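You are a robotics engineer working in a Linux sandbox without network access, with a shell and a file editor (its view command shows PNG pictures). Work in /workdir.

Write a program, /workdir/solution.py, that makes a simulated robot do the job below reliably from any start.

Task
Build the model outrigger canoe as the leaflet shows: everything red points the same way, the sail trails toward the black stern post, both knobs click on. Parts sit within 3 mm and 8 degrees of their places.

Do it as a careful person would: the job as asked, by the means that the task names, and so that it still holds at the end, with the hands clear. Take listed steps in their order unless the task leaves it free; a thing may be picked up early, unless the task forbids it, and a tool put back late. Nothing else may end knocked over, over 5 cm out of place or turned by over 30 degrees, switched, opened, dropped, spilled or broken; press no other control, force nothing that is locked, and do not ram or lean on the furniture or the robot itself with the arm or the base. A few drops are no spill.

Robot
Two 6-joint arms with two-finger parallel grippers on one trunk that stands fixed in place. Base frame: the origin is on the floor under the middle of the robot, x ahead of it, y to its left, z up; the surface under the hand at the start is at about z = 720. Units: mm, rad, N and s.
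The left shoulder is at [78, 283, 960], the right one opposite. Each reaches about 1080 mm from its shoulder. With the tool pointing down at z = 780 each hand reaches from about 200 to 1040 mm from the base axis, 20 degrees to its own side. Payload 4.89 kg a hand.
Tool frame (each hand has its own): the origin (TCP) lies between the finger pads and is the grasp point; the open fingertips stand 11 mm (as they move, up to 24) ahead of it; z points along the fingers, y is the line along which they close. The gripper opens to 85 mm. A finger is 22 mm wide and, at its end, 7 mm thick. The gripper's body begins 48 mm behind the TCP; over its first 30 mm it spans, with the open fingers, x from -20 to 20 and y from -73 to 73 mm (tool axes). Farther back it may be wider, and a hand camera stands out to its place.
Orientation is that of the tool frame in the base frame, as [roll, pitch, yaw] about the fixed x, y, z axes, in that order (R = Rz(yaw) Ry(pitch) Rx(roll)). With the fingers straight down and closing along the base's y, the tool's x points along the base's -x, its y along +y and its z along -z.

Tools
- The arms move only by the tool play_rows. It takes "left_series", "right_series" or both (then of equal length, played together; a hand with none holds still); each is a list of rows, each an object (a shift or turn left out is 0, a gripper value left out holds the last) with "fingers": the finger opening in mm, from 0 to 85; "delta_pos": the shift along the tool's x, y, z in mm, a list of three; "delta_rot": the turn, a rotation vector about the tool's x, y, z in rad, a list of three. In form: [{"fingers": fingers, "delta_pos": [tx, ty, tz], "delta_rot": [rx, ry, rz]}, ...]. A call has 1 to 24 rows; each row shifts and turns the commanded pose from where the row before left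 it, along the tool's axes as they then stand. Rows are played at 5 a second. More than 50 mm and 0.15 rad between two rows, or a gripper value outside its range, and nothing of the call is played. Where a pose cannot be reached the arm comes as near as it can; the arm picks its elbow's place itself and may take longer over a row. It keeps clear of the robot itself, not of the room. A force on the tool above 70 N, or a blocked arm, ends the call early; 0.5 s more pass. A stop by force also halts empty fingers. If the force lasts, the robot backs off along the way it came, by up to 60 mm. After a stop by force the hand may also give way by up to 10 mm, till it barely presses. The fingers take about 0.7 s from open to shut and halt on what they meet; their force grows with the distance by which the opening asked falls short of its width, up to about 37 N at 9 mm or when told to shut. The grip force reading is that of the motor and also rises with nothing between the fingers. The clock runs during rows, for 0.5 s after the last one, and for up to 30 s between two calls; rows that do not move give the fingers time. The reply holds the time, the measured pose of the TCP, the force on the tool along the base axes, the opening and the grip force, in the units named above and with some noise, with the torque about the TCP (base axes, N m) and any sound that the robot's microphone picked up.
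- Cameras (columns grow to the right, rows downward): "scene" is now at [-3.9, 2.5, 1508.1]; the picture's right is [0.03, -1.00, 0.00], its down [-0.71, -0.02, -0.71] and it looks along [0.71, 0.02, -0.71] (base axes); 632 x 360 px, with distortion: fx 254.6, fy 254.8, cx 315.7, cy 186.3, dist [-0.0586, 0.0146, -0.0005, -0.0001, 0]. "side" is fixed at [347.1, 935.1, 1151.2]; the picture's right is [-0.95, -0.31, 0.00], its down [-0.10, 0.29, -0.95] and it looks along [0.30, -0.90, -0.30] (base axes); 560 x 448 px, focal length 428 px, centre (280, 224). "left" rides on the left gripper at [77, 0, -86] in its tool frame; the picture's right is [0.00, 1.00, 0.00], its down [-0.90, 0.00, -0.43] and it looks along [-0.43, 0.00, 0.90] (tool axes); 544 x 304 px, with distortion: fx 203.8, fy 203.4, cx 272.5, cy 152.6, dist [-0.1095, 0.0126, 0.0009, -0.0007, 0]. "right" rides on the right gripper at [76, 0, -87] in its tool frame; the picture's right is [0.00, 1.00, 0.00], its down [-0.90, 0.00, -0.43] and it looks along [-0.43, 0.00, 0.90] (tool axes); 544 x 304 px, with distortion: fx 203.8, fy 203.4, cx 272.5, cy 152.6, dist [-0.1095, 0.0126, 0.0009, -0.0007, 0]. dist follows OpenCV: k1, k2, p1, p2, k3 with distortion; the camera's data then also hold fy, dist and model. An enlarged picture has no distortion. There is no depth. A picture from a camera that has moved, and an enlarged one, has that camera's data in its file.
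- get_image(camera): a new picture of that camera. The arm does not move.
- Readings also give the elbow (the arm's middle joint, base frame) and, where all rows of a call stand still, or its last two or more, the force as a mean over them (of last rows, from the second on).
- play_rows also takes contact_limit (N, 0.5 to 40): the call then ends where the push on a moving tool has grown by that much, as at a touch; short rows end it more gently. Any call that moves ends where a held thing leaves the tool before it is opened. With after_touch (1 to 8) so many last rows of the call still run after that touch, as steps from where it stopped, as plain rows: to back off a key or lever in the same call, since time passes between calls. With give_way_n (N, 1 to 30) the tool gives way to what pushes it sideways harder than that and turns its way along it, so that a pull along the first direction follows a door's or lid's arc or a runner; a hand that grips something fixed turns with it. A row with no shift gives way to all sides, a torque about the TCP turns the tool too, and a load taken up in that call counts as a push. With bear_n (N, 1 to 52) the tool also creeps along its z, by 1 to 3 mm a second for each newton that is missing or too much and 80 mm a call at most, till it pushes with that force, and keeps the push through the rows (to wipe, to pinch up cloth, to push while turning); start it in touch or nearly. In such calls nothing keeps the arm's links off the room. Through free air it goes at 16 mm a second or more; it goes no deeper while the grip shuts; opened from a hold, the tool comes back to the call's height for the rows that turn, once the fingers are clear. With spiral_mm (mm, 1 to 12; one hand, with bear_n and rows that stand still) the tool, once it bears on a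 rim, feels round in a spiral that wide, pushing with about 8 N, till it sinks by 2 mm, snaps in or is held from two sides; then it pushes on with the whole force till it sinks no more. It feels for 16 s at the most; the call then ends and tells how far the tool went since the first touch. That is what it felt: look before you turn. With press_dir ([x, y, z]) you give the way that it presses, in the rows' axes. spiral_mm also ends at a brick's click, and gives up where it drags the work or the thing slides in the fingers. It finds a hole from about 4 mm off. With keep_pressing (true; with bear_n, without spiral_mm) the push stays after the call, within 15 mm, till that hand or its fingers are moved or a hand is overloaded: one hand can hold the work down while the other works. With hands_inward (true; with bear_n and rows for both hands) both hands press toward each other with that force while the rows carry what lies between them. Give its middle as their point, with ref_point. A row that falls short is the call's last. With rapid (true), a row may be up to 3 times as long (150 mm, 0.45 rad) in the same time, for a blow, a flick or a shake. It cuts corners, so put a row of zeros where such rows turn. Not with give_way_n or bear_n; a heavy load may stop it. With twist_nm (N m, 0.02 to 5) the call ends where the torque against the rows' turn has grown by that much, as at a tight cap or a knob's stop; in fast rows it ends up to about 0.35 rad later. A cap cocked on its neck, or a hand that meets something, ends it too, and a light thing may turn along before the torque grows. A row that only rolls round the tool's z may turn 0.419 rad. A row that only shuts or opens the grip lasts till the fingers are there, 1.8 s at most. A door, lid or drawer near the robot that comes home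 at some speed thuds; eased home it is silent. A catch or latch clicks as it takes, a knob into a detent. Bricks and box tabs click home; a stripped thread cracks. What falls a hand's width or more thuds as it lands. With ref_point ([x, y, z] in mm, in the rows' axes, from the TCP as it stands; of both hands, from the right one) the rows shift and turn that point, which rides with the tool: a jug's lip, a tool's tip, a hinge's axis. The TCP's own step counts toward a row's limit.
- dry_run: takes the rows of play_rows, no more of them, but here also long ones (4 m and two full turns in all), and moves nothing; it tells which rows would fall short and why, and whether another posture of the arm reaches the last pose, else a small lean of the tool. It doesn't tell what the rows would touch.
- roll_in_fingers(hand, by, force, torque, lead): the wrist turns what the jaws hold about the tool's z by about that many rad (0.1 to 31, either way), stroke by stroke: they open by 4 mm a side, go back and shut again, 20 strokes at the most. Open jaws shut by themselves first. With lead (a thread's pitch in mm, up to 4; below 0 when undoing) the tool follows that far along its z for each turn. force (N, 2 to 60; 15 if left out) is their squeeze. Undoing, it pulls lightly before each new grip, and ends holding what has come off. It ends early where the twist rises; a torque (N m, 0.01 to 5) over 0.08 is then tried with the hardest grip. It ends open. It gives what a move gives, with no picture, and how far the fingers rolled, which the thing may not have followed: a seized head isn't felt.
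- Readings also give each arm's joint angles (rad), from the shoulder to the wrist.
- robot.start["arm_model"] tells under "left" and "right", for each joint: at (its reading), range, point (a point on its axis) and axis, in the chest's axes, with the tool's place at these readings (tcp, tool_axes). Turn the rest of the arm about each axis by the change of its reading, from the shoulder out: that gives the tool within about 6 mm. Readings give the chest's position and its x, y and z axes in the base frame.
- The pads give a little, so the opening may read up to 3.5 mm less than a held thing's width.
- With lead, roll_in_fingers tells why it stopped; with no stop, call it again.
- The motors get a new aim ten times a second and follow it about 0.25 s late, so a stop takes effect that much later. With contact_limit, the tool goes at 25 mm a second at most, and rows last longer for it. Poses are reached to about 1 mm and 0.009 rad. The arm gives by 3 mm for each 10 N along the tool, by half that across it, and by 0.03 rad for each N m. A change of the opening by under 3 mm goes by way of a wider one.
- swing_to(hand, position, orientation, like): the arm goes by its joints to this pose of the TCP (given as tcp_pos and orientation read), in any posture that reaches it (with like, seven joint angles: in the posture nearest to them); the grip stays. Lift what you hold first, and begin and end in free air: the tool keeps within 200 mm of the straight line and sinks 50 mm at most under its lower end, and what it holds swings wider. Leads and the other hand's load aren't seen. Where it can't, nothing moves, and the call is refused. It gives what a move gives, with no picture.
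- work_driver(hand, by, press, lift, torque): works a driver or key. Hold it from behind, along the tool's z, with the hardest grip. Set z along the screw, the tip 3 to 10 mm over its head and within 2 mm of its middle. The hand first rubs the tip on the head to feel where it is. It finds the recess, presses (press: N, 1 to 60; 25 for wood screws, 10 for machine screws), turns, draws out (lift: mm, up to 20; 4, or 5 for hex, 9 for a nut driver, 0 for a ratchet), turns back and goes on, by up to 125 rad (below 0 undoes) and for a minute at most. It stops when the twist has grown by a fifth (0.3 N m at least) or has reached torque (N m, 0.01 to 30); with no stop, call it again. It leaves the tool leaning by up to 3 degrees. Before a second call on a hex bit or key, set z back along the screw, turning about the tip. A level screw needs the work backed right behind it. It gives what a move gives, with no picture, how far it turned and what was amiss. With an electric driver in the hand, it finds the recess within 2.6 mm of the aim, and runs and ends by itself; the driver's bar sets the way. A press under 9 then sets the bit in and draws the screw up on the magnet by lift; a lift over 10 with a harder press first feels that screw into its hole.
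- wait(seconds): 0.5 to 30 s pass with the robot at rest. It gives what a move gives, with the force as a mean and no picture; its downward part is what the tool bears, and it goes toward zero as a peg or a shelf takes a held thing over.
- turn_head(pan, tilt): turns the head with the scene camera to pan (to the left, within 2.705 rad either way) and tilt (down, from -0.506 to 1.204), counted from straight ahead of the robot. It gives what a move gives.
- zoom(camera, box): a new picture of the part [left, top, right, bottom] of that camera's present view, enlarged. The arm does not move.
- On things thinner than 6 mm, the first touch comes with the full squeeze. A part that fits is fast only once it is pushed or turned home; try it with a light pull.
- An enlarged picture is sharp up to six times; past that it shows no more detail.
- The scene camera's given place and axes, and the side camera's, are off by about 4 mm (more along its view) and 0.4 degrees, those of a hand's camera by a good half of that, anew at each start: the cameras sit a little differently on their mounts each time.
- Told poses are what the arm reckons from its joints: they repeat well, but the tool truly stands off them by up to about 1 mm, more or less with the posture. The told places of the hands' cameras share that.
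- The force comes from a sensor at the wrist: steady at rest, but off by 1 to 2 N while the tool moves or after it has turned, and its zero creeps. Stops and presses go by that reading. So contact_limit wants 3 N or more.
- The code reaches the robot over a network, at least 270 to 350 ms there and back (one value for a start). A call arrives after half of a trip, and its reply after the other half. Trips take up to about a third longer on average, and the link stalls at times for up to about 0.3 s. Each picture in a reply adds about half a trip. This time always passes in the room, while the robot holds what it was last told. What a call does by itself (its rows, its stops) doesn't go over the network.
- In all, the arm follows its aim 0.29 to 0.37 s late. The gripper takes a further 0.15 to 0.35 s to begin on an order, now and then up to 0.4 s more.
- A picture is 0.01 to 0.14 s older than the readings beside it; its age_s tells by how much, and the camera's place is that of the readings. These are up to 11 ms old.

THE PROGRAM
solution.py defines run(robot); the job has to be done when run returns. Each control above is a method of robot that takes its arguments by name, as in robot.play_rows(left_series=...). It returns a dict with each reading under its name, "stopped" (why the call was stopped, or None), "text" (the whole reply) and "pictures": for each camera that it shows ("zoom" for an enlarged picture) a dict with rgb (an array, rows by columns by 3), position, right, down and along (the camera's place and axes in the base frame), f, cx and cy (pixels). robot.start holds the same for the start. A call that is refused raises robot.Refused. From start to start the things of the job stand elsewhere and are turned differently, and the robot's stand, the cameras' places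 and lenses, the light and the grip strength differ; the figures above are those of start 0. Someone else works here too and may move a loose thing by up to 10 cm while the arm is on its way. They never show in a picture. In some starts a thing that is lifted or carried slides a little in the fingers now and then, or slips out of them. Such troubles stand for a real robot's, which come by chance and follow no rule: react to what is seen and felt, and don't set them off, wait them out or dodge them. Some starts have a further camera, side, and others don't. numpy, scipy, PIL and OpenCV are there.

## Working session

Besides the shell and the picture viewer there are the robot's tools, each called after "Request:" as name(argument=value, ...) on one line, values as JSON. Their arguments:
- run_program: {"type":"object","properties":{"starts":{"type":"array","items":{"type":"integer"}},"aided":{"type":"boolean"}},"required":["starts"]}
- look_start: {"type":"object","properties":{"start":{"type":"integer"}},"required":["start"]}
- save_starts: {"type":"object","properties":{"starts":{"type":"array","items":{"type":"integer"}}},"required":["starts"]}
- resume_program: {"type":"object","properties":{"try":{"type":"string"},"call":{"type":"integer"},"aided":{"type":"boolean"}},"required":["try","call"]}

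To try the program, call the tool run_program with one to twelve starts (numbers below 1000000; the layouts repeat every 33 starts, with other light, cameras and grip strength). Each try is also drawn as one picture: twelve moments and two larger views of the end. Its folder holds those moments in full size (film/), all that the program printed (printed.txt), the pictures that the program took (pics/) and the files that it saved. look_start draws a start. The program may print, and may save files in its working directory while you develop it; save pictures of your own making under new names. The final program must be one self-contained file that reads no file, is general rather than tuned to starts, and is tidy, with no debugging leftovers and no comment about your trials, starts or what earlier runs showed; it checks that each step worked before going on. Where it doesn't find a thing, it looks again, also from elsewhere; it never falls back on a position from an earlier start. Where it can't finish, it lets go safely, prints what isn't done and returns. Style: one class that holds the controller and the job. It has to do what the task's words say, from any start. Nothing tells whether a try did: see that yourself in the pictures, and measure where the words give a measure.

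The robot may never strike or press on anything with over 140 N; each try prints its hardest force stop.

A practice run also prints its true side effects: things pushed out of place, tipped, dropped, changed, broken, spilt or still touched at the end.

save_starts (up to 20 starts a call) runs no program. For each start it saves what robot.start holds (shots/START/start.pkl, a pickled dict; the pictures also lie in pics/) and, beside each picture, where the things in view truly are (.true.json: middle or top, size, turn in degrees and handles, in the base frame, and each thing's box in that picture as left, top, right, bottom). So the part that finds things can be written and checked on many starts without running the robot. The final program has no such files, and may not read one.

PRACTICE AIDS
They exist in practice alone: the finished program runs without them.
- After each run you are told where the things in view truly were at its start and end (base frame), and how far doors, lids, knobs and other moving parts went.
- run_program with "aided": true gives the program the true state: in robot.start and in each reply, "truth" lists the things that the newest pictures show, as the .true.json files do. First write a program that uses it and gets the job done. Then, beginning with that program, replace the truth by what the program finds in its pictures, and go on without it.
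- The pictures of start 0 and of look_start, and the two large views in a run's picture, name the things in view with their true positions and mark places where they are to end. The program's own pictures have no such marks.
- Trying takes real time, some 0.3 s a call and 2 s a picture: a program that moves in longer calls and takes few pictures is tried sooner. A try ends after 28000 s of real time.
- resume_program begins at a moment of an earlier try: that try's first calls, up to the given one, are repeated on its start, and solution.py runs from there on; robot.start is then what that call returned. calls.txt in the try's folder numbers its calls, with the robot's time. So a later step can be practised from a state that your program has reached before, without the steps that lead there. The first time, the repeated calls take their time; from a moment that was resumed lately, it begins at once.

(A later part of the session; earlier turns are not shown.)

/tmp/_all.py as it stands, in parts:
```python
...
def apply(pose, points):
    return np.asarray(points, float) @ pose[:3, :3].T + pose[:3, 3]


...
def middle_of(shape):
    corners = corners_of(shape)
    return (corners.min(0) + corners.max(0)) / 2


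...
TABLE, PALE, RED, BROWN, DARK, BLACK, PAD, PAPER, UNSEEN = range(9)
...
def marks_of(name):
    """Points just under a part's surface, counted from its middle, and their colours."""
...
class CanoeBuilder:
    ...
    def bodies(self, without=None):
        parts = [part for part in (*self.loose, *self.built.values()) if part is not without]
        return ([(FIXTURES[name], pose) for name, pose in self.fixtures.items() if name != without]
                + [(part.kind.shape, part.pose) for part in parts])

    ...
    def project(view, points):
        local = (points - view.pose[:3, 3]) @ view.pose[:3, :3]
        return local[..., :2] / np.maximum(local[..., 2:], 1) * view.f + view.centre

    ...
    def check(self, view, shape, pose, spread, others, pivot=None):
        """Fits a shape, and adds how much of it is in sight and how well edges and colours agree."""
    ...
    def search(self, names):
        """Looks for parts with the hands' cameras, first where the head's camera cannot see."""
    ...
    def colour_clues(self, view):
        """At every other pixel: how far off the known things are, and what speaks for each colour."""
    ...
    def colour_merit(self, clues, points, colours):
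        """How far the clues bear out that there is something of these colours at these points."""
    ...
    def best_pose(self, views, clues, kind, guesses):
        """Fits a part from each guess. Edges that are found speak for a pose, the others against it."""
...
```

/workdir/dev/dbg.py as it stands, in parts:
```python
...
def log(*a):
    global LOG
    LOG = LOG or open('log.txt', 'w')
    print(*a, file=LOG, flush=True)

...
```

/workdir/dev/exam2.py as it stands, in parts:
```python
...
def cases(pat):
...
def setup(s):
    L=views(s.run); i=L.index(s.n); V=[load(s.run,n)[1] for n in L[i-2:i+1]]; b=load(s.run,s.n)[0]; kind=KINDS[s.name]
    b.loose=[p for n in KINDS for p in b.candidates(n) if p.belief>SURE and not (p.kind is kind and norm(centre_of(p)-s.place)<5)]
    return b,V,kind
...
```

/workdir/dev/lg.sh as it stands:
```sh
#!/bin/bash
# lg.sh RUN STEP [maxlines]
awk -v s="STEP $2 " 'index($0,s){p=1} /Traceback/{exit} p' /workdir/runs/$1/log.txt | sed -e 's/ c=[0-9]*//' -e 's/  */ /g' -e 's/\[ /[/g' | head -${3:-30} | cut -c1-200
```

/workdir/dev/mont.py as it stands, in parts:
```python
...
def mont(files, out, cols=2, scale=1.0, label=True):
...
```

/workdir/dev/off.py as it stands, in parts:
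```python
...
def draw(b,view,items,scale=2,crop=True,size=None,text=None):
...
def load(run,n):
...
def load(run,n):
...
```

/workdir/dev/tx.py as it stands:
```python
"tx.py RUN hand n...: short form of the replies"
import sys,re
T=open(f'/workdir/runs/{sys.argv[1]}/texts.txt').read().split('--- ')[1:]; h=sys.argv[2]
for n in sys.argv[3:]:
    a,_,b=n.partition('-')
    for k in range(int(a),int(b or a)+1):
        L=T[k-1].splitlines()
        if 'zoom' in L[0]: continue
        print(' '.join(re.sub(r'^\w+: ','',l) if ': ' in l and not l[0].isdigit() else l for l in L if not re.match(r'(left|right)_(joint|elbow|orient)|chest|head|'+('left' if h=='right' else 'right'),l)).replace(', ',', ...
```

View /tmp/m.png

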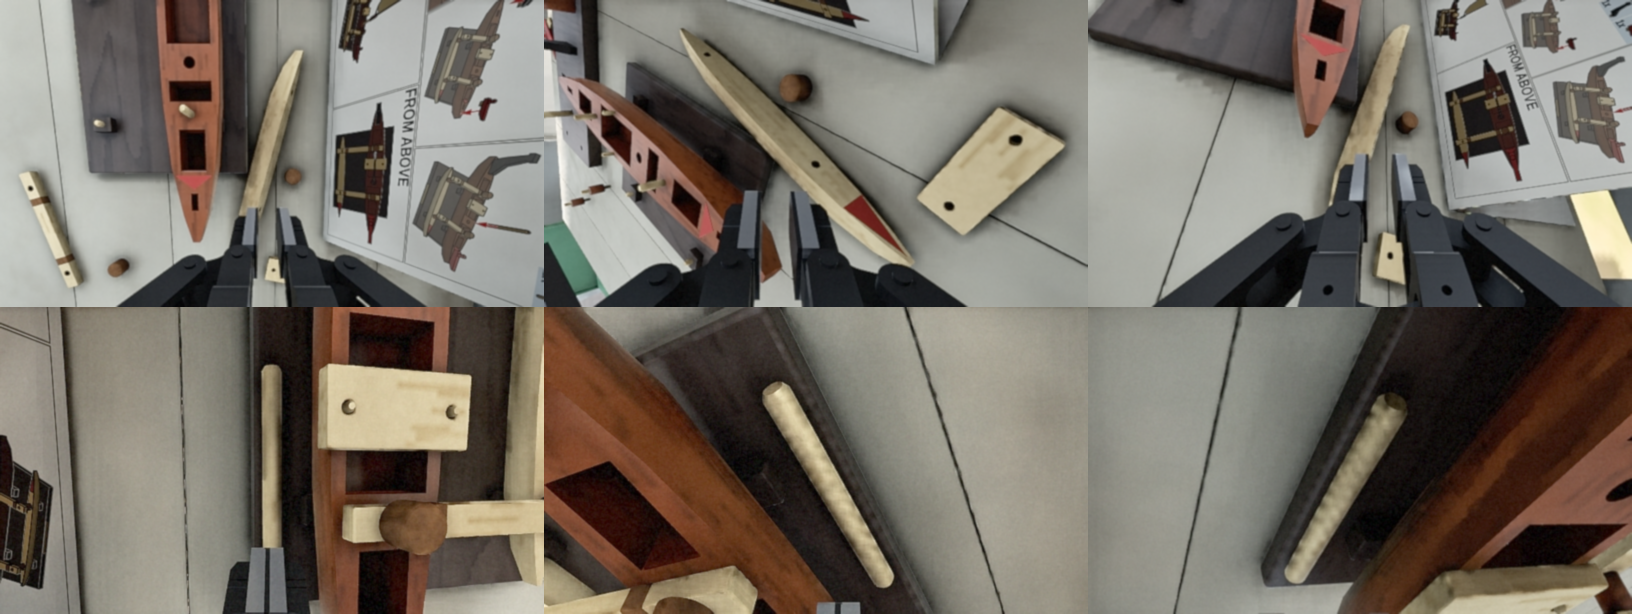

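```bash
cd /workdir && bash dev/lg.sh 019_start100 10 400 | grep -v "^ fixture\|^ hull\|^ block\|^ leaflet\|^ rack\|VERIFY True.*s0.7" | head -75 | cut -c1-185
```

```text
[327 t=782] STEP 10 mast
[330 t=788] PICK mast left cost 0.9 None w 10 tilt 0 at [705.2 352.2 777.4] b 1.03 err [0.2 0.2 0.4]
[333 t=794] grasped left w 10.0 miss [-0.4,-0.4,-0.5] [0.0,0.0,0.2]° F [0.3, 0.1, -0.7]
[335 t=798] DROPPING mast row 9 of 18
 [336] heard thud
[336 t=803] TROUBLE the mast has slipped ['build', 'insert', 'holding']
[346] t=809 cpu=152 looked round missing []
 sail [874.4 383.4 855.2] up [0. -0. 1.] b 0.83 err [1.4 2.4 0.2]
 mast [916.7 115.1 725. ] up [-1. -0. -0.] b 0.64 err [0.7 1.1 0. ]
[346 t=809] REVIEW
[347 t=809] VERIFY True [0.0,0.1,0.0] [0.6,0.1,0.1]° b 0.89 seen 0.95 goal-truth [0.2 0.4 0. ] yaw -90 tilt 0 | hull [0.0,0.0,0.0] s0.69
[349 t=824] VERIFY True [0.3,0.6,0.2] [-0.1,-1.1,0.0]° b 0.76 seen 0.60 goal-truth [-1.1 0.7 -0. ] yaw 180 tilt 0 | hull [-0.3,-0.1,-0.5] s0.65
[351 t=827] VERIFY True [0.0,0.2,0.5] [0.0,-0.1,0.0]° b 0.81 seen 0.60 goal-truth [-0.2 0.2 -0. ] yaw -20 tilt 0 | hull [0.2,-0.6,-0.3] s0.64
[351 t=827] REVIEWED [0, 1, 2, 3, 4, 5, 6, 7, 8, 9]
[351 t=827] STEP 10 mast
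[357 t=841] EXAMINED mast close [917. 115. 725.] merits ['0.74', '0.74'] at [915.4 114.4 724.6] up [-1. -0.2 0. ] flat err [-0.6 0.4 -0.4] yaw 173 tilt 90
[361 t=864] PICK mast right cost 12.1 None w 10 tilt 30 at [914.8 115.5 725. ] b 0.95 err [-1.2 1.5 0. ]
[364 t=870] grasped right w 9.5 miss [0.0,-0.4,-0.5] [-0.1,-0.1,0.1]° F [0.2, 0.0, 0.9]
[369 t=881] hand [0.1,0.6,0.3] [-0.2,-0.1,0.3]° s0.73 w 9.5 err0 [-1.5 0.8 -0.8] err [-1.4 1.1 -1. ] yaw -120 tilt 0 | hull [-1.2,-1.3,-0.7] s0.75
 off [0.8,1.6,34.2] [-0.1,0.4,0.0]° F [0.9, 0.4, -0.5]
[372 t=890] hand [-0.3,-0.3,0.1] [0.1,-0.1,-0.2]° s0.71 w 9.5 err0 [0.2 1.7 -1.1] err [0.3 1.6 -0.9] yaw -120 tilt 1 | hull [0.1,0.1,-0.5] s0.71
 off [-0.4,1.8,0.1] [0.5,0.0,0.0]° F [0.4, -0.1, 0.4]
[375 t=894] STEP 11 sail
[380 t=913] PICK sail left cost 5.7 None w 18.0 tilt 38 at [874.4 383.4 855.2] b 0.83 err [1.4 2.4 0.2]
[383 t=920] grasped left w 17.7 miss [-0.3,0.1,-0.4] [-0.1,0.1,0.2]° F [-1.6, -2.0, -0.2]
 mast [0.0,-0.3,0.0] [0.1,0.0,0.0]° s0.71 err [-0.4 0.7 0.2] across s0.57
[389 t=929] hand [0.7,0.2,0.2] [0.3,-2.1,0.7]° s0.52 w 17.7 err0 [-0.6 3.1 0.4] err [-2.2 -1. 1.1] yaw -93 tilt 1 | hull [0.2,0.8,-0.2] s0.75
 off [-0.3,-0.9,41.9] [1.1,1.8,-0.6]° F [0.5, 0.2, 0.2]
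 mast [2.0,-1.8,0.0] [0.9,1.1,0.0]° s0.63 err [-0.2 0.3 0.1] across s0.52
[395 t=941] hand [0.6,0.1,-0.5] [0.2,1.1,0.5]° s0.40 w 17.7 err0 [-2.6 -0.6 1.1] err [-1.3 0.4 0.5] yaw -93 tilt 1 | hull [0.3,0.0,-0.4] s0.73
 off [-0.9,0.5,0.2] [-0.4,-0.8,-0.6]° F [-1.7, 1.2, 1.4]
[400 t=953] VERIFY False [0.2,0.6,0.0] [0.7,0.4,-5.3]° b 0.55 seen 1.00 goal-truth [-3.1 2.1 -0.6] yaw -96 tilt 5 | hull [-0.6,-0.2,-0.4] s0.74
[402 t=957] VERIFY False [-0.3,-0.2,0.3] [0.7,0.8,-5.8]° b 0.49 seen 1.00 goal-truth [-3.5 1.5 -0.6] yaw -96 tilt 5 | hull [0.6,-0.3,-0.2] s0.71
[402 t=957] TROUBLE the sail is not in its place ['build', 'insert', 'verify']
[412] t=963 cpu=176 looked round missing []
 sail [786.6 95.4 948.5] up [0.1 0. 1. ] b 0.70 err [-1.4 0.4 0.5]
[412 t=963] REVIEW
[413 t=963] VERIFY True [0.1,0.1,0.0] [0.6,0.1,0.1]° b 0.88 seen 0.95 goal-truth [0.2 0.4 0. ] yaw -90 tilt 0 | hull [0.0,0.0,0.0] s0.66
[418 t=988] VERIFY True [-0.4,0.2,0.1] [0.4,0.0,0.0]° b 0.74 seen 0.61 goal-truth [-0.1 -0.6 -0. ] yaw -20 tilt 0 | hull [1.0,-0.3,-0.7] s0.61
[418 t=988] VERIFY True [0.1,0.2,0.1] [0.0,1.2,0.0]° b 0.89 seen 0.99 goal-truth [0.4 0. 0.5] yaw -90 tilt 0 | hull [0.0,0.0,0.0] s0.69
[418 t=988] REVIEWED [0, 1, 2, 3, 4, 5, 6, 7, 8, 9, 10]
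[418 t=988] STEP 11 sail
[424 t=1002] EXAMINED sail close [787. 95. 948.] merits ['0.03', '-0.52'] at [787.8 95.2 948.7] up [0.1 0. 1. ] err [-0.2 0.2 0.7] yaw -96 tilt 5
[434] t=1017 cpu=196 looked round missing ['sail']
[440 t=1040] EXAMINED sail wide [877. 332. 745.] merits ['-0.06', '-0.35'] at [1094.8 178. 773.3] up [-0.9 -0.3 -0.1] err [306.8 83. -174.7] yaw -96 tilt 5
[446 t=1060] EXAMINED sail wide [784. 45. 745.] merits ['-0.16', '-0.32'] at [780.7 121. 807.8] up [0.6 -0.8 0.1] err [235.7 237. 81.8] yaw -58 tilt 91
[449 t=1078] inspected [743. -412. 728.] missing ['sail']
[452 t=1087] inspected [835. 98. 728.] missing ['sail']
[454 t=1091] inspected [866. 308. 728.] missing ['sail']
[457 t=1101] inspected [775. -82. 728.] missing ['sail']
[460 t=1110] inspected [716. 368. 728.] missing ['sail']
[462 t=1114] inspected [1076. 307. 728.] missing ['sail']
[465 t=1124] inspected [1074. -143. 728.] missing ['sail']
[467 t=1130] inspected [1135. 97. 728.] missing ['sail']
[471 t=1142] inspected [625. 99. 728.] missing ['sail']
[473 t=1148] inspected [927. 487. 728.] missing ['sail']
[476 t=1155] inspected [563. -381. 728.] missing ['sail']
[478 t=1159] inspected [923. -383. 728.] missing ['sail']
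[480 t=1163] inspected [864. -172. 728.] missing ['sail']
[482 t=1168] inspected [565. -81. 728.] missing []
[488 t=1179] EXAMINED sail close [544. -116. 727.] merits ['0.63', '0.63'] at [544.4 -114.8 725.7] up [0. 1. -0.] flat err [-0.6 1.2 -0.3] yaw -58 tilt 91
[493 t=1207] PICK sail left cost 29.7 hand_over w 18.0 tilt 2 at [544.4 -114.8 726.6] b 0.60 err [-0.6 1.2 0.6]
[496 t=1213] grasped left w 18.0 miss [0.4,-0.3,0.0] [-0.3,-0.2,-0.2]° F [-0.6, 0.1, -0.5]
[503 t=1228] hand [-0.1,0.3,-0.3] [7.6,0.7,-0.1]° s0.80 w 17.7 err0 [-0.7 1.5 2.9] err [-0.4 0.1 -0.3] yaw 3 tilt 67 | hull [0.0,0.0,0.0] s0.72
[506 t=1235] grasped right w 6.8 miss [-0.2,0.0,0.2] [-0.1,0.0,-0.2]° F [0.8, 0.3, 1.0]
 mast [1.1,0.2,0.0] [-0.1,0.6,0.0]° s0.06 err [68.8 -25. 77.6] across s0.71
[514 t=1255] hand [0.3,0.3,1.1] [-0.9,0.2,-0.7]° s0.64 w 6.8 err0 [-0.2 0.6 0.6] err [-0.9 1.3 -0.5] yaw -89 tilt 0 | hull [7.4,-0.3,0.1] s0.72
 off [-8.8,0.1,41.3] [-0.2,-0.3,2.4]° F [-0.9, 0.1, 0.3]
 mast [1.4,-0.3,0.0] [0.2,0.8,0.0]° s0.12 err [68.6 -25.5 77.3] across s0.70
[520 t=1267] hand [-0.3,0.1,-0.4] [0.2,-0.2,0.5]° s0.70 w 6.8 err0 [-1.3 0.9 -1. ] err [-0.9 0.4 -0.3] yaw -92 tilt 0 | hull [0.4,0.2,-0.1] s0.77
 off [-0.7,0.4,-7.7] [-0.4,0.3,-0.6]° F [0.4, -0.1, 0.4]
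[523 t=1273] VERIFY True [-1.1,-0.5,1.1] [0.0,-0.6,0.1]° b 0.11 seen 0.51 goal-truth [28.4 -28.9 138.4] yaw -139 tilt 88 | hull [0.1,0.1,0.0] s0.55
[526 t=1283] VERIFY True [0.2,0.0,0.0] [1.4,0.3,-1.1]° b 0.14 seen 1.00 goal-truth [29.1 -27.3 138.4] yaw -139 tilt 88 | hull [-1.6,0.5,-0.2] s0.49
[528 t=1287] VERIFY True [-0.1,0.3,-0.2] [-0.3,-0.2,-0.3]° b 0.04 seen 1.00 goal-truth [28.8 -28.2 138.4] yaw -139 tilt 88 | hull [0.9,-0.3,0.0] s0.60
[528 t=1287] TROUBLE the sail is not in its place ['build', 'insert', 'verify']
```

```bash
cd /workdir && cat > /tmp/a.py <<'E'
import glob,re
for r in sorted(glob.glob('runs/01[5-9]_*')):
    L=open(r+'/log.txt').read().split('\n'); on=False; last=None
    for i,l in enumerate(L):
        if 'PICK' in l: on='PICK sail' in l; pk=l
        if on and 'grasped' in l: g=re.search(r'grasped (\w)\w* w (\S+)',l).groups()
        if on and '] ' in l and ' hand [' in l and L[i+1].strip().startswith('off'): last=(re.search(r'yaw (\S+) tilt (\S+)',l), re.search(r'off (\S+) (\S+)° F (.*)',L[i+1]))
        if on and 'VERIFY' in l and last and last[0]:
            m=re.search(r'VERIFY (\w)\w* (\S+) (\S+)° .* yaw (\S+) tilt (\S+)',l)
            if m: print(r[5:].replace('_start',' '),*g,'t'+re.search(r'tilt (\d+)',pk)[1],'held',last[0][1],last[0][2],last[1][2],'->',m[1],m[3],m[4],m[5])
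            on=False
E
python3 /tmp/a.py
```

```text
016 13 r 18.0 t38 held -88 4 [-0.6,4.7,1.5] -> T [0.2,-0.3,0.1] -88 5
016 17 r 18.0 t8 held -90 1 [0.1,-0.2,0.1] -> T [0.2,-0.2,0.0] -90 5
016 18 r 17.1 t18 held -91 1 [0.6,0.3,0.2] -> T [0.6,-0.3,-0.4] -92 5
016 19 r 17.2 t28 held -92 1 [0.8,0.4,-1.5] -> T [0.0,0.4,-0.2] -94 5
016 33 r 18.0 t8 held -89 1 [0.1,0.0,-0.2] -> T [0.3,-0.8,0.0] -89 5
016 36 r 16.7 t18 held -92 1 [0.0,-0.2,-0.9] -> T [-0.3,-0.1,-0.8] -92 5
016 38 r 18.1 t2 held -90 0 [-0.2,0.3,0.1] -> T [0.7,0.0,0.0] -90 5
016 39 r 18.2 t8 held -90 1 [-0.1,0.6,0.0] -> T [0.2,-0.7,0.1] -89 5
016 4 r 18.1 t1 held -91 1 [0.0,-0.1,1.1] -> T [0.5,0.1,0.0] -91 5
016 40 r 17.8 t2 held -90 1 [0.3,0.1,0.1] -> T [0.2,-0.4,0.1] -90 5
016 42 r 18.0 t8 held -90 0 [-0.3,0.0,-0.2] -> T [0.1,-0.3,0.0] -90 5
017 33 r 18.0 t8 held -90 0 [-0.2,0.1,-0.3] -> T [-0.4,-0.7,-0.1] -90 5
017 34 r 17.9 t2 held -90 1 [0.5,0.1,0.0] -> T [0.1,0.0,0.0] -90 5
017 35 r 18.0 t8 held -89 1 [0.1,0.2,1.0] -> T [-0.3,-0.2,-1.1] -88 5
017 43 l 17.6 t38 held -90 2 [1.1,1.2,0.3] -> T [0.4,-0.1,-0.2] -90 5
017 45 r 17.8 t38 held -91 1 [-0.5,-0.2,-0.3] -> T [0.0,0.1,0.0] -91 5
017 46 r 18.0 t38 held -90 1 [0.2,0.5,0.4] -> T [0.2,0.2,0.0] -90 5
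017 47 r 16.8 t48 held -89 1 [0.2,0.5,-0.6] -> T [0.0,0.0,1.3] -89 5
017 48 r 17.9 t8 held -89 1 [0.9,0.8,0.7] -> T [-0.1,-0.6,-0.2] -89 5
017 50 r 18.0 t8 held -90 0 [0.1,0.6,-0.1] -> T [-0.3,-0.1,-0.1] -90 5
017 51 r 17.3 t18 held -91 1 [1.5,1.1,-0.9] -> T [-0.4,-0.5,-0.7] -91 5
017 52 r 17.0 t28 held -91 1 [0.4,0.2,-0.6] -> T [-0.4,0.0,-0.1] -91 5
017 68 r 17.9 t8 held -90 0 [-0.1,0.3,0.0] -> T [0.4,-0.4,-0.1] -90 5
018 73 r 18.2 t2 held -90 1 [0.1,-0.1,0.3] -> T [0.1,-0.6,0.1] -89 5
018 74 r 17.7 t2 held -90 0 [0.0,-0.1,-0.2] -> T [0.1,-1.0,0.1] -92 5
018 78 r 17.7 t38 held -91 0 [-0.3,0.4,-0.7] -> T [-0.1,-0.1,-0.2] -91 5
018 79 r 17.9 t38 held -90 0 [0.1,0.0,0.0] -> T [0.4,-0.2,-0.1] -88 5
018 81 r 18.0 t8 held -90 0 [-0.2,0.2,-0.1] -> T [-0.1,-0.4,-0.1] -90 5
018 83 r 18.0 t8 held -91 0 [0.1,0.2,-0.6] -> T [0.5,0.3,0.0] -90 5
018 84 r 17.2 t18 held -90 0 [-0.5,0.4,-0.8] -> T [0.2,-0.5,-0.4] -91 5
018 85 r 17.5 t21 held -90 0 [0.1,0.3,0.0] -> T [-0.4,0.3,0.3] -90 5
019 100 l 17.7 t38 held -93 1 [-0.4,-0.8,-0.6] -> T [0.6,0.9,-3.4] -96 5
019 100 r 6.8 t2 held -92 0 [-0.4,0.3,-0.6] -> T [0.0,-0.6,0.1] -139 88
019 101 l 18.0 t30 held -89 0 [0.0,0.3,0.0] -> F [1.1,0.7,1.1] -83 5
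019 101 r 17.6 t35 held -90 0 [0.2,0.4,-0.5] -> T [0.6,0.3,-0.5] -89 5
019 103 r 18.0 t2 held -90 0 [0.0,0.1,-0.1] -> T [-0.3,-0.4,-0.1] -91 5
019 105 r 18.0 t8 held -87 0 [-0.4,0.1,0.3] -> T [0.9,-0.7,0.3] -87 5
019 108 l 18.0 t23 held -89 1 [-1.2,0.0,0.3] -> T [0.8,0.2,0.0] -87 5
019 110 r 6.8 t1 held -91 0 [-0.4,0.2,-0.1] -> T [-0.2,-0.5,-0.1] -90 5
```

```bash
cd /workdir && cat > /tmp/a.py <<'E'
exec(open('/workdir/dev/exam2.py').read().split("if __name__")[0])
ims=[]
for s in [c for c in cases('019_start10[01]') if c.name=='sail' and not c.wide and c.place[2]>900]:
    b,V,kind=setup(s); b.trace_recognise=lambda k,r:0
    part=[p for p in load(s.run,s.n)[0].loose if p.kind is kind][0]
    clues=[b.colour_clues(v) for v in V]
    m,P=b.best_pose(V,clues,kind,[part.pose])
    marks,colours=marks_of(s.name); pts=apply(P,marks+middle_of(kind.shape))
    print(s.run,m,b.colour_merit(clues,pts,colours).mean())
    for v,c in zip(V,clues):
        f=b.check(v,kind.shape,P,(1,1,.1,1e-3,1e-3,1e-3),b.bodies())
        cm=b.colour_merit([c],pts,colours)
        print('  support %.2f belief %.2f count %d'%(f.support,f.belief,f.count),cm[colours==PALE].mean(),cm[colours==BROWN].mean(),(colours==PALE).mean())
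        im=draw(b,v,[(kind.shape,P)],1,False)
        for p,q in zip(b.project(v,pts),cm): cv2.circle(im,tuple(int(a) for a in p),2,(0,0,255) if q<0 else (255,255,0),-1)
        ims.append(im)
mont(ims,'/tmp/m.png',3)
E
OMP_NUM_THREADS=1 python3 /tmp/a.py
```

```text
019_start100 0.042547293940909045 -0.2958207482679023
  support 0.55 belief 0.45 count 524 -0.9166666666666666 0.4882021655639013 0.5
  support 0.70 belief 0.54 count 218 -0.9654643138249716 0.16773698801795642 0.5
  support 0.64 belief 0.49 count 296 -0.9166666666666666 0.36793400396903353 0.5
019_start101 0.30129754682332754 0.041866234808953275
  support 0.51 belief 0.51 count 514 -0.30013420432806015 -0.13368112671499452 0.5
  support 0.75 belief 0.75 count 279 -0.34929177165031433 0.5048109094301859 0.5
  support 0.71 belief 0.71 count 516 0.25 0.27949360211690266 0.5
```

View /tmp/m.png

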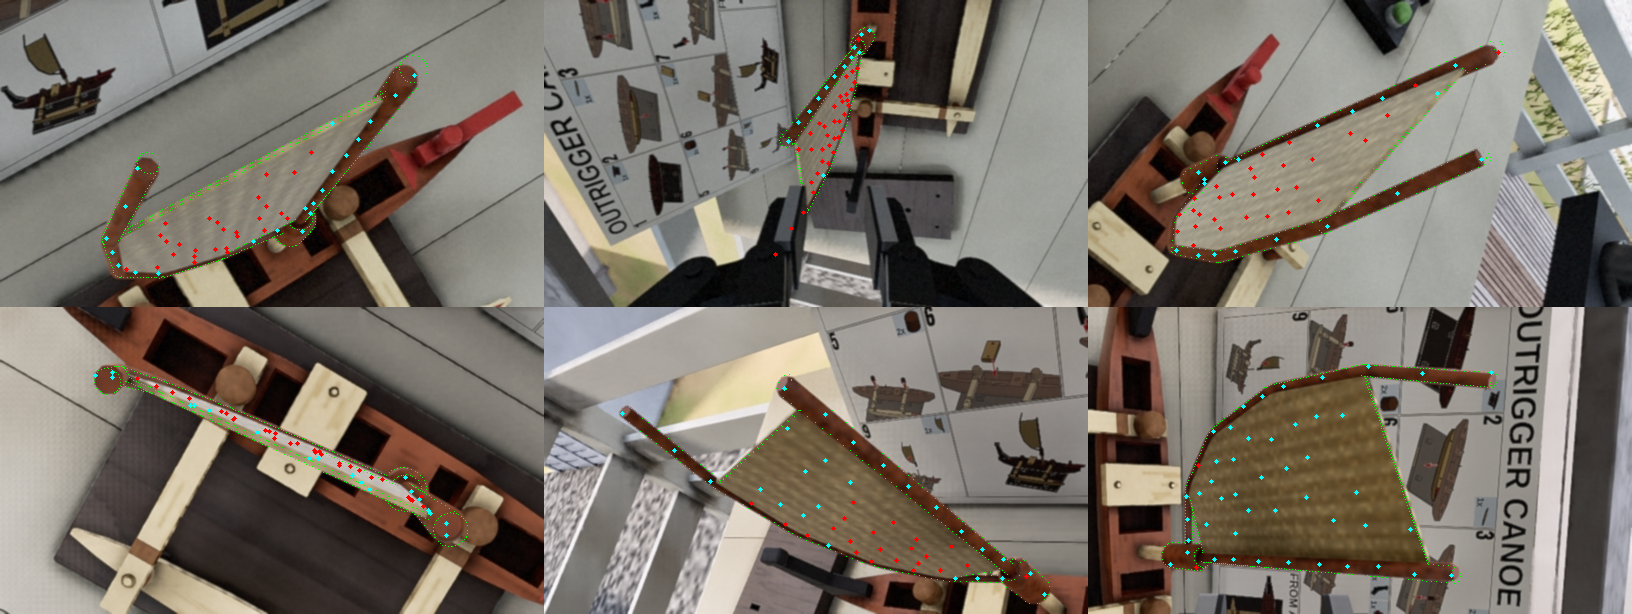

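```bash
cd /workdir && for s in 103 110; do grep -E "DROP|TROUBLE|EXAMINED|PICK|grasped|stopped| off " runs/019_start$s/log.txt | sed -e 's/ c=[0-9]*//' -e 's/  */ /g' | cut -c1-170 | grep -B4 -A3 "TROUBLE.*\(hold of\|free\|home\)" | head -44; echo; done
```

```text
[219 t=546] grasped right w 61.9 miss [-0.3,0.7,1.3] [0.0,0.2,-0.1]° F [-0.4, -0.6, 2.3]
 off [-0.3,-0.2,21.0] [0.0,0.8,0.3]° F [-0.4, 0.2, -0.2]
 off [0.1,0.0,-0.7] [0.0,-0.4,0.1]° F [0.1, -0.6, 0.7]
[234 t=588] PICK prow board right cost 67.3 set_down w 12.5 tilt 29 at [977.3 34.8 726.1] b 0.62 err [-0.7 0.8 0.1]
[239 t=599] TROUBLE the fingers did not get hold of the prow board ['build', 'pick', 'pick', 'pick', 'grasp', 'grasp']
[261 t=650] EXAMINED prow board close [949. 84. 726.] merits ['0.64', '0.64'] at [949.8 83.2 725.3] up [-0. 1. 0.] flat err [ 0.8 0.2 -0.7] yaw 102 tilt 89
[264 t=669] PICK prow board left cost 32.9 hand_over w 17.0 tilt 59 at [949.6 83.4 726.2] b 0.70 err [0.6 0.4 0.2]
[267 t=676] grasped left w 17.3 miss [0.3,0.5,-0.1] [-0.1,0.0,0.0]° F [0.1, -0.1, 0.3]
--
[327 t=810] DROPPING mast row 9 of 18
[328 t=815] TROUBLE the mast has slipped ['build', 'insert', 'holding']
[347 t=850] EXAMINED mast close [1024. -221. 725.] merits ['0.69', '0.68'] at [ 985.5 -171.2 725.1] up [ 0.5 -0.9 -0. ] flat err [-1.5 0.8 0.1] yaw -145 tilt 90
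[350 t=868] PICK mast right cost 25.3 None w 10 tilt 18 at [ 985.6 -170.9 724.9] b 0.90 err [-1.4 1.1 -0.1]
[355 t=879] TROUBLE the fingers did not get hold of the mast ['build', 'pick', 'pick', 'pick', 'grasp', 'grasp']
[374 t=915] EXAMINED mast close [1010. -191. 725.] merits ['0.76', '0.74'] at [ 989.1 -168.7 724.8] up [ 0.7 -0.7 -0. ] flat err [-0.9 0.3 -0.2] yaw 42 tilt 90
[377 t=932] PICK mast right cost 24.4 None w 10 tilt 18 at [ 989.2 -168.9 724.9] b 0.88 err [-0.8 0.1 -0.1]
[380 t=939] grasped right w 9.4 miss [0.0,0.3,1.2] [0.0,-0.3,0.1]° F [0.7, -0.8, 2.7]
[383 t=945] TROUBLE the mast does not come free ['build', 'pick', 'pick', 'pick']
[402 t=980] EXAMINED mast close [1003. -181. 725.] merits ['0.76', '0.75'] at [ 990.4 -167.3 724.1] up [ 0.1 1. -0. ] flat err [-0.6 0.7 -0.9] yaw 42 tilt 90
[405 t=998] PICK mast right cost 24.2 None w 10 tilt 19 at [ 990.4 -167.4 724.9] b 0.89 err [-0.6 0.6 -0.1]
[408 t=1005] grasped right w 10.1 miss [-0.4,-0.3,0.2] [0.1,0.0,0.1]° F [0.4, -0.4, 0.6]

 off [-1.3,2.3,8.4] [0.1,0.0,-0.2]° F [-0.2, -0.2, 0.9]
 off [2.0,-0.6,8.4] [0.1,0.0,-0.2]° F [0.1, 0.0, 1.0]
 off [2.1,1.4,8.5] [0.1,-0.1,-0.1]° F [-0.4, 0.5, 1.4]
 off [-2.0,-1.7,8.4] [0.1,-0.1,-0.3]° F [-0.5, 0.2, 1.2]
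[184 t=494] TROUBLE the float does not go home ['build', 'insert', 'peck']
[205 t=550] EXAMINED float close [516. 30. 732.] merits ['0.64', '0.12'] at [517.2 31. 731.9] up [ 0. -0. 1.] flat err [ 0.2 -0. 0.9] yaw 45 tilt 0
[209 t=577] PICK float right cost 0.7 None w 25 tilt 0 at [516.7 31. 731.6] b 0.86 err [-0.3 -0. 0.6]
[212 t=585] grasped right w 24.8 miss [0.4,0.0,-0.1] [0.2,-0.2,0.1]° F [0.0, -0.5, 0.5]
--
 off [-0.6,0.6,22.3] [-0.1,0.0,-0.2]° F [0.4, -0.9, 0.5]
 off [-0.3,0.2,0.2] [-0.2,-0.1,-0.3]° F [0.4, -0.4, 0.3]
[267 t=710] EXAMINED boom close [ 684. -396. 726.] merits ['0.59', '0.59'] at [ 606. -408.4 724.8] up [0. 0. 1.] flat err [-0. 0.6 -0.2] yaw -81 tilt 0
[269 t=725] PICK boom right cost 1.5 None w 14 tilt 1 at [ 605.8 -408.5 725.4] b 0.91 err [-0.2 0.5 0.4]
[274 t=736] TROUBLE the fingers did not get hold of the boom ['build', 'pick', 'pick', 'pick', 'grasp', 'grasp']
[291 t=766] EXAMINED boom close [ 584. -475. 726.] merits ['0.58', '0.26'] at [ 586. -475.4 724.3] up [-0. -0. 1.] flat err [ 0. 0.6 -0.7] yaw -106 tilt 0
[294 t=783] PICK boom right cost 1.6 None w 14 tilt 0 at [ 631.3 -363.5 725. ] b 0.90 err [ 0.3 0.5 -0. ]
[297 t=791] grasped right w 14.0 miss [-0.1,0.2,0.5] [0.1,-0.1,0.1]° F [-0.0, 0.4, -0.1]
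```

```bash
cd /workdir && python3 dev/tx.py 019_start103 right 351-355; python3 dev/tx.py 019_start103 right 379-382; python3 dev/tx.py 019_start103 right 235-239; bash dev/lg.sh 019_start110 0 400 | grep -E "DROP|TROUBLE|EXAMINED|PICK|grasped|stopped| off | hand " | head -24 | cut -c1-185
```

```text
351 play_rows {}  869.9 [969.1,-156.0,779.8] [0.2,0.3,-0.6] [-0.01,0.0,0.02] 24.8 0.1 right joints allow a turn about the tool's z of: [5.236,-0.698]
352 play_rows {'contact_limit': 8}  872.7 [977.5,-162.5,749.4] [0.0,0.3,0.0] [-0.04,0.0,-0.01] 24.8 0.1 right joints allow a turn about the tool's z of: [5.236,-0.698]
353 play_rows {}  874.4 [978.0,-161.8,754.7] [-0.6,0.9,8.5] right_mean force: [-0.36,0.48,5.79] [0.01,0.02,-0.02] 0.0 23.1 right joints allow a turn about the tool's z of: [5.236,-0.698]
354 play_rows {}  876.7 [978.1,-161.7,754.1] [0.0,0.2,-0.4] right_mean force: [-0.08,0.03,0.5] [-0.05,-0.02,-0.02] 24.8 0.1 right joints allow a turn about the tool's z of: [5.236,-0.698]
355 play_rows {}  879.1 [967.3,-155.3,787.1] [0.2,0.0,0.1] [0.01,0.03,-0.01] 24.8 0.0 right joints allow a turn about the tool's z of: [5.236,-0.698]
379 play_rows {'contact_limit': 8}  937.4 [980.4,-160.7,749.2] [-0.3,-0.5,0.2] [0.09,-0.05,0.01] 22.7 0.0 right joints allow a turn about the tool's z of: [5.236,-0.698]
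380 play_rows {}  939.4 [980.3,-160.7,750.6] [-0.8,-0.7,2.7] right_mean force: [-0.73,-0.7,1.8] [0.06,-0.04,-0.04] 9.4 27.5 right joints allow a turn about the tool's z of: [5.236,-0.698]
381 play_rows {'contact_limit': 9}  940.7 [980.3,-160.4,754.8] [-0.5,0.1,3.2] [-0.01,-0.02,-0.01] 0.0 18.4 right joints allow a turn about the tool's z of: [5.236,-0.698] stopped in row 3 (right hand): the force on the tool changed by as much as was asked; the commanded pose now lies on the row's line,as far along as the tool go
382 play_rows {}  942.5 [980.1,-160.8,753.3] [0.5,0.1,0.2] right_mean force: [-0.17,0.31,1.68] [0.0,0.07,-0.01] 18.0 0.1 right joints allow a turn about the tool's z of: [5.236,-0.698]
235 play_rows {}  590.1 [976.5,-1.6,779.9] [2.6,1.6,-7.9] [0.33,-0.31,0.21] 25.2 0.2 right joints allow a turn about the tool's z of: [5.934,0.0]
236 play_rows {'contact_limit': 8}  592.6 [989.7,6.9,752.2] [0.0,0.0,-0.1] [0.02,0.0,0.0] 25.2 0.1 right joints allow a turn about the tool's z of: [5.934,0.0]
237 play_rows {}  594.3 [989.8,6.9,752.1] [-0.2,-0.4,0.0] right_mean force: [-0.27,-0.08,0.0] [0.07,-0.03,0.0] 0.0 21.8 right joints allow a turn about the tool's z of: [5.934,0.0]
238 play_rows {}  596.4 [989.8,6.9,752.2] [-0.3,-0.2,0.3] right_mean force: [-0.21,-0.33,0.15] [0.03,0.0,0.01] 24.8 0.0 right joints allow a turn about the tool's z of: [5.934,0.0]
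239 play_rows {}  598.6 [972.5,-2.9,786.7] [0.4,-0.2,-0.2] [0.04,0.05,0.03] 24.8 0.0 right joints allow a turn about the tool's z of: [5.934,0.0]
[93 t=290] PICK float right cost 0.7 None w 25 tilt 0 at [661. -497.3 731.7] b 0.82 err [-0. 0.7 0.7]
[96 t=299] grasped right w 24.8 miss [0.2,0.0,0.1] [0.0,-0.1,0.0]° F [0.2, -0.6, 0.3]
[98 t=303] DROPPING float row 6 of 16
[99 t=307] TROUBLE the float has slipped ['build', 'insert', 'holding']
[115 t=346] EXAMINED float close [672. -316. 733.] merits ['0.50', '0.01'] at [664.7 -311.4 742.9] up [0. 1. 0.1] err [0.7 -0.4 -0.1] yaw -115 tilt 86
[119 t=376] PICK float right cost 13.3 hand_over w 22 tilt 13 at [664. -312.1 743.1] b 0.85 err [0. -1.1 0.1]
[122 t=386] grasped right w 22.0 miss [-0.3,-0.4,0.0] [0.1,0.2,0.2]° F [0.4, 0.1, -0.3]
[129 t=403] hand [0.3,0.3,0.6] [-0.5,-0.1,-0.2]° s0.70 w 22.0 err0 [0.6 -0.4 -0.3] err [0.1 0.2 -0.4] yaw 0 tilt 45 
[132 t=410] grasped left w 24.1 miss [0.3,0.3,0.4] [0.2,0.0,0.2]° F [-0.4, -0.5, -0.2]
[138 t=425] hand [0.6,0.1,0.3] [0.0,0.2,-0.1]° s0.61 w 24.1 err0 [-0.1 0.4 0.6] err [-0.2 -0.2 0.3] yaw 90 tilt 1 | hull [-0.9,0.0,-0.4] s0.67
 off [2.2,0.2,18.1] [0.3,-0.2,0.3]° F [0.2, -0.1, -0.1]
[141 t=430] hand [0.2,0.0,0.1] [0.0,0.1,0.0]° s0.62 w 24.1 err0 [0. 0.4 0.6] err [-0. 0.2 0.5] yaw 90 tilt 1 | hull [-0.1,0.0,-0.1] s0.62
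 off [0.8,0.4,8.1] [0.2,0.1,-0.2]° F [-0.2, -0.3, 0.6]
[145 t=436] hand [0.1,0.0,0.0] [0.0,0.0,0.0]° s0.62 w 24.1 err0 [-0.1 0.1 0.5] err [-0. 0.1 0.5] yaw 90 tilt 1 | hull [0.1,-0.1,-0.1] s0.64
 off [-0.1,0.4,8.0] [0.2,0.1,-0.2]° F [-0.3, -0.2, 1.2]
[149 t=442] hand [0.0,0.0,0.0] [0.0,0.0,0.0]° s0.62 w 24.1 err0 [-0.1 -0.1 0.4] err [-0.1 -0.1 0.5] yaw 90 tilt 1 | hull [0.1,0.0,-0.2] s0.63
 off [-1.0,0.4,8.1] [0.2,0.2,-0.2]° F [0.2, -0.2, 0.7]
[153 t=448] hand [0.0,0.0,-0.1] [0.0,0.1,0.0]° s0.62 w 24.1 err0 [-0.3 -0.1 0.4] err [-0.3 -0.1 0.4] yaw 90 tilt 1 | hull [0.1,-0.2,-0.2] s0.63
 off [0.0,-0.6,8.0] [0.2,0.0,-0.2]° F [0.2, -0.2, 1.1]
[157 t=454] hand [-0.1,0.0,-0.1] [0.0,0.2,0.0]° s0.62 w 24.1 err0 [-0.1 0.3 0.4] err [-0.1 0.4 0.5] yaw 90 tilt 1 | hull [-0.3,0.2,-0.2] s0.63
 off [1.8,0.3,8.1] [0.2,-0.2,-0.2]° F [-0.4, 0.5, 0.9]
[161 t=459] hand [0.0,0.0,-0.1] [0.0,0.1,0.0]° s0.62 w 24.1 err0 [-0.2 0. 0.9] err [-0.2 0.1 0.9] yaw 90 tilt 1 | hull [0.2,0.0,0.0] s0.62
 off [-2.1,0.1,8.3] [0.2,-0.1,-0.2]° F [0.2, 0.2, 0.7]
[165 t=465] hand [0.1,-0.1,0.0] [0.0,0.1,0.0]° s0.61 w 24.1 err0 [-0.1 0.2 0.9] err [-0.1 0.1 0.9] yaw 90 tilt 1 | hull [-0.3,0.0,-0.2] s0.61
```

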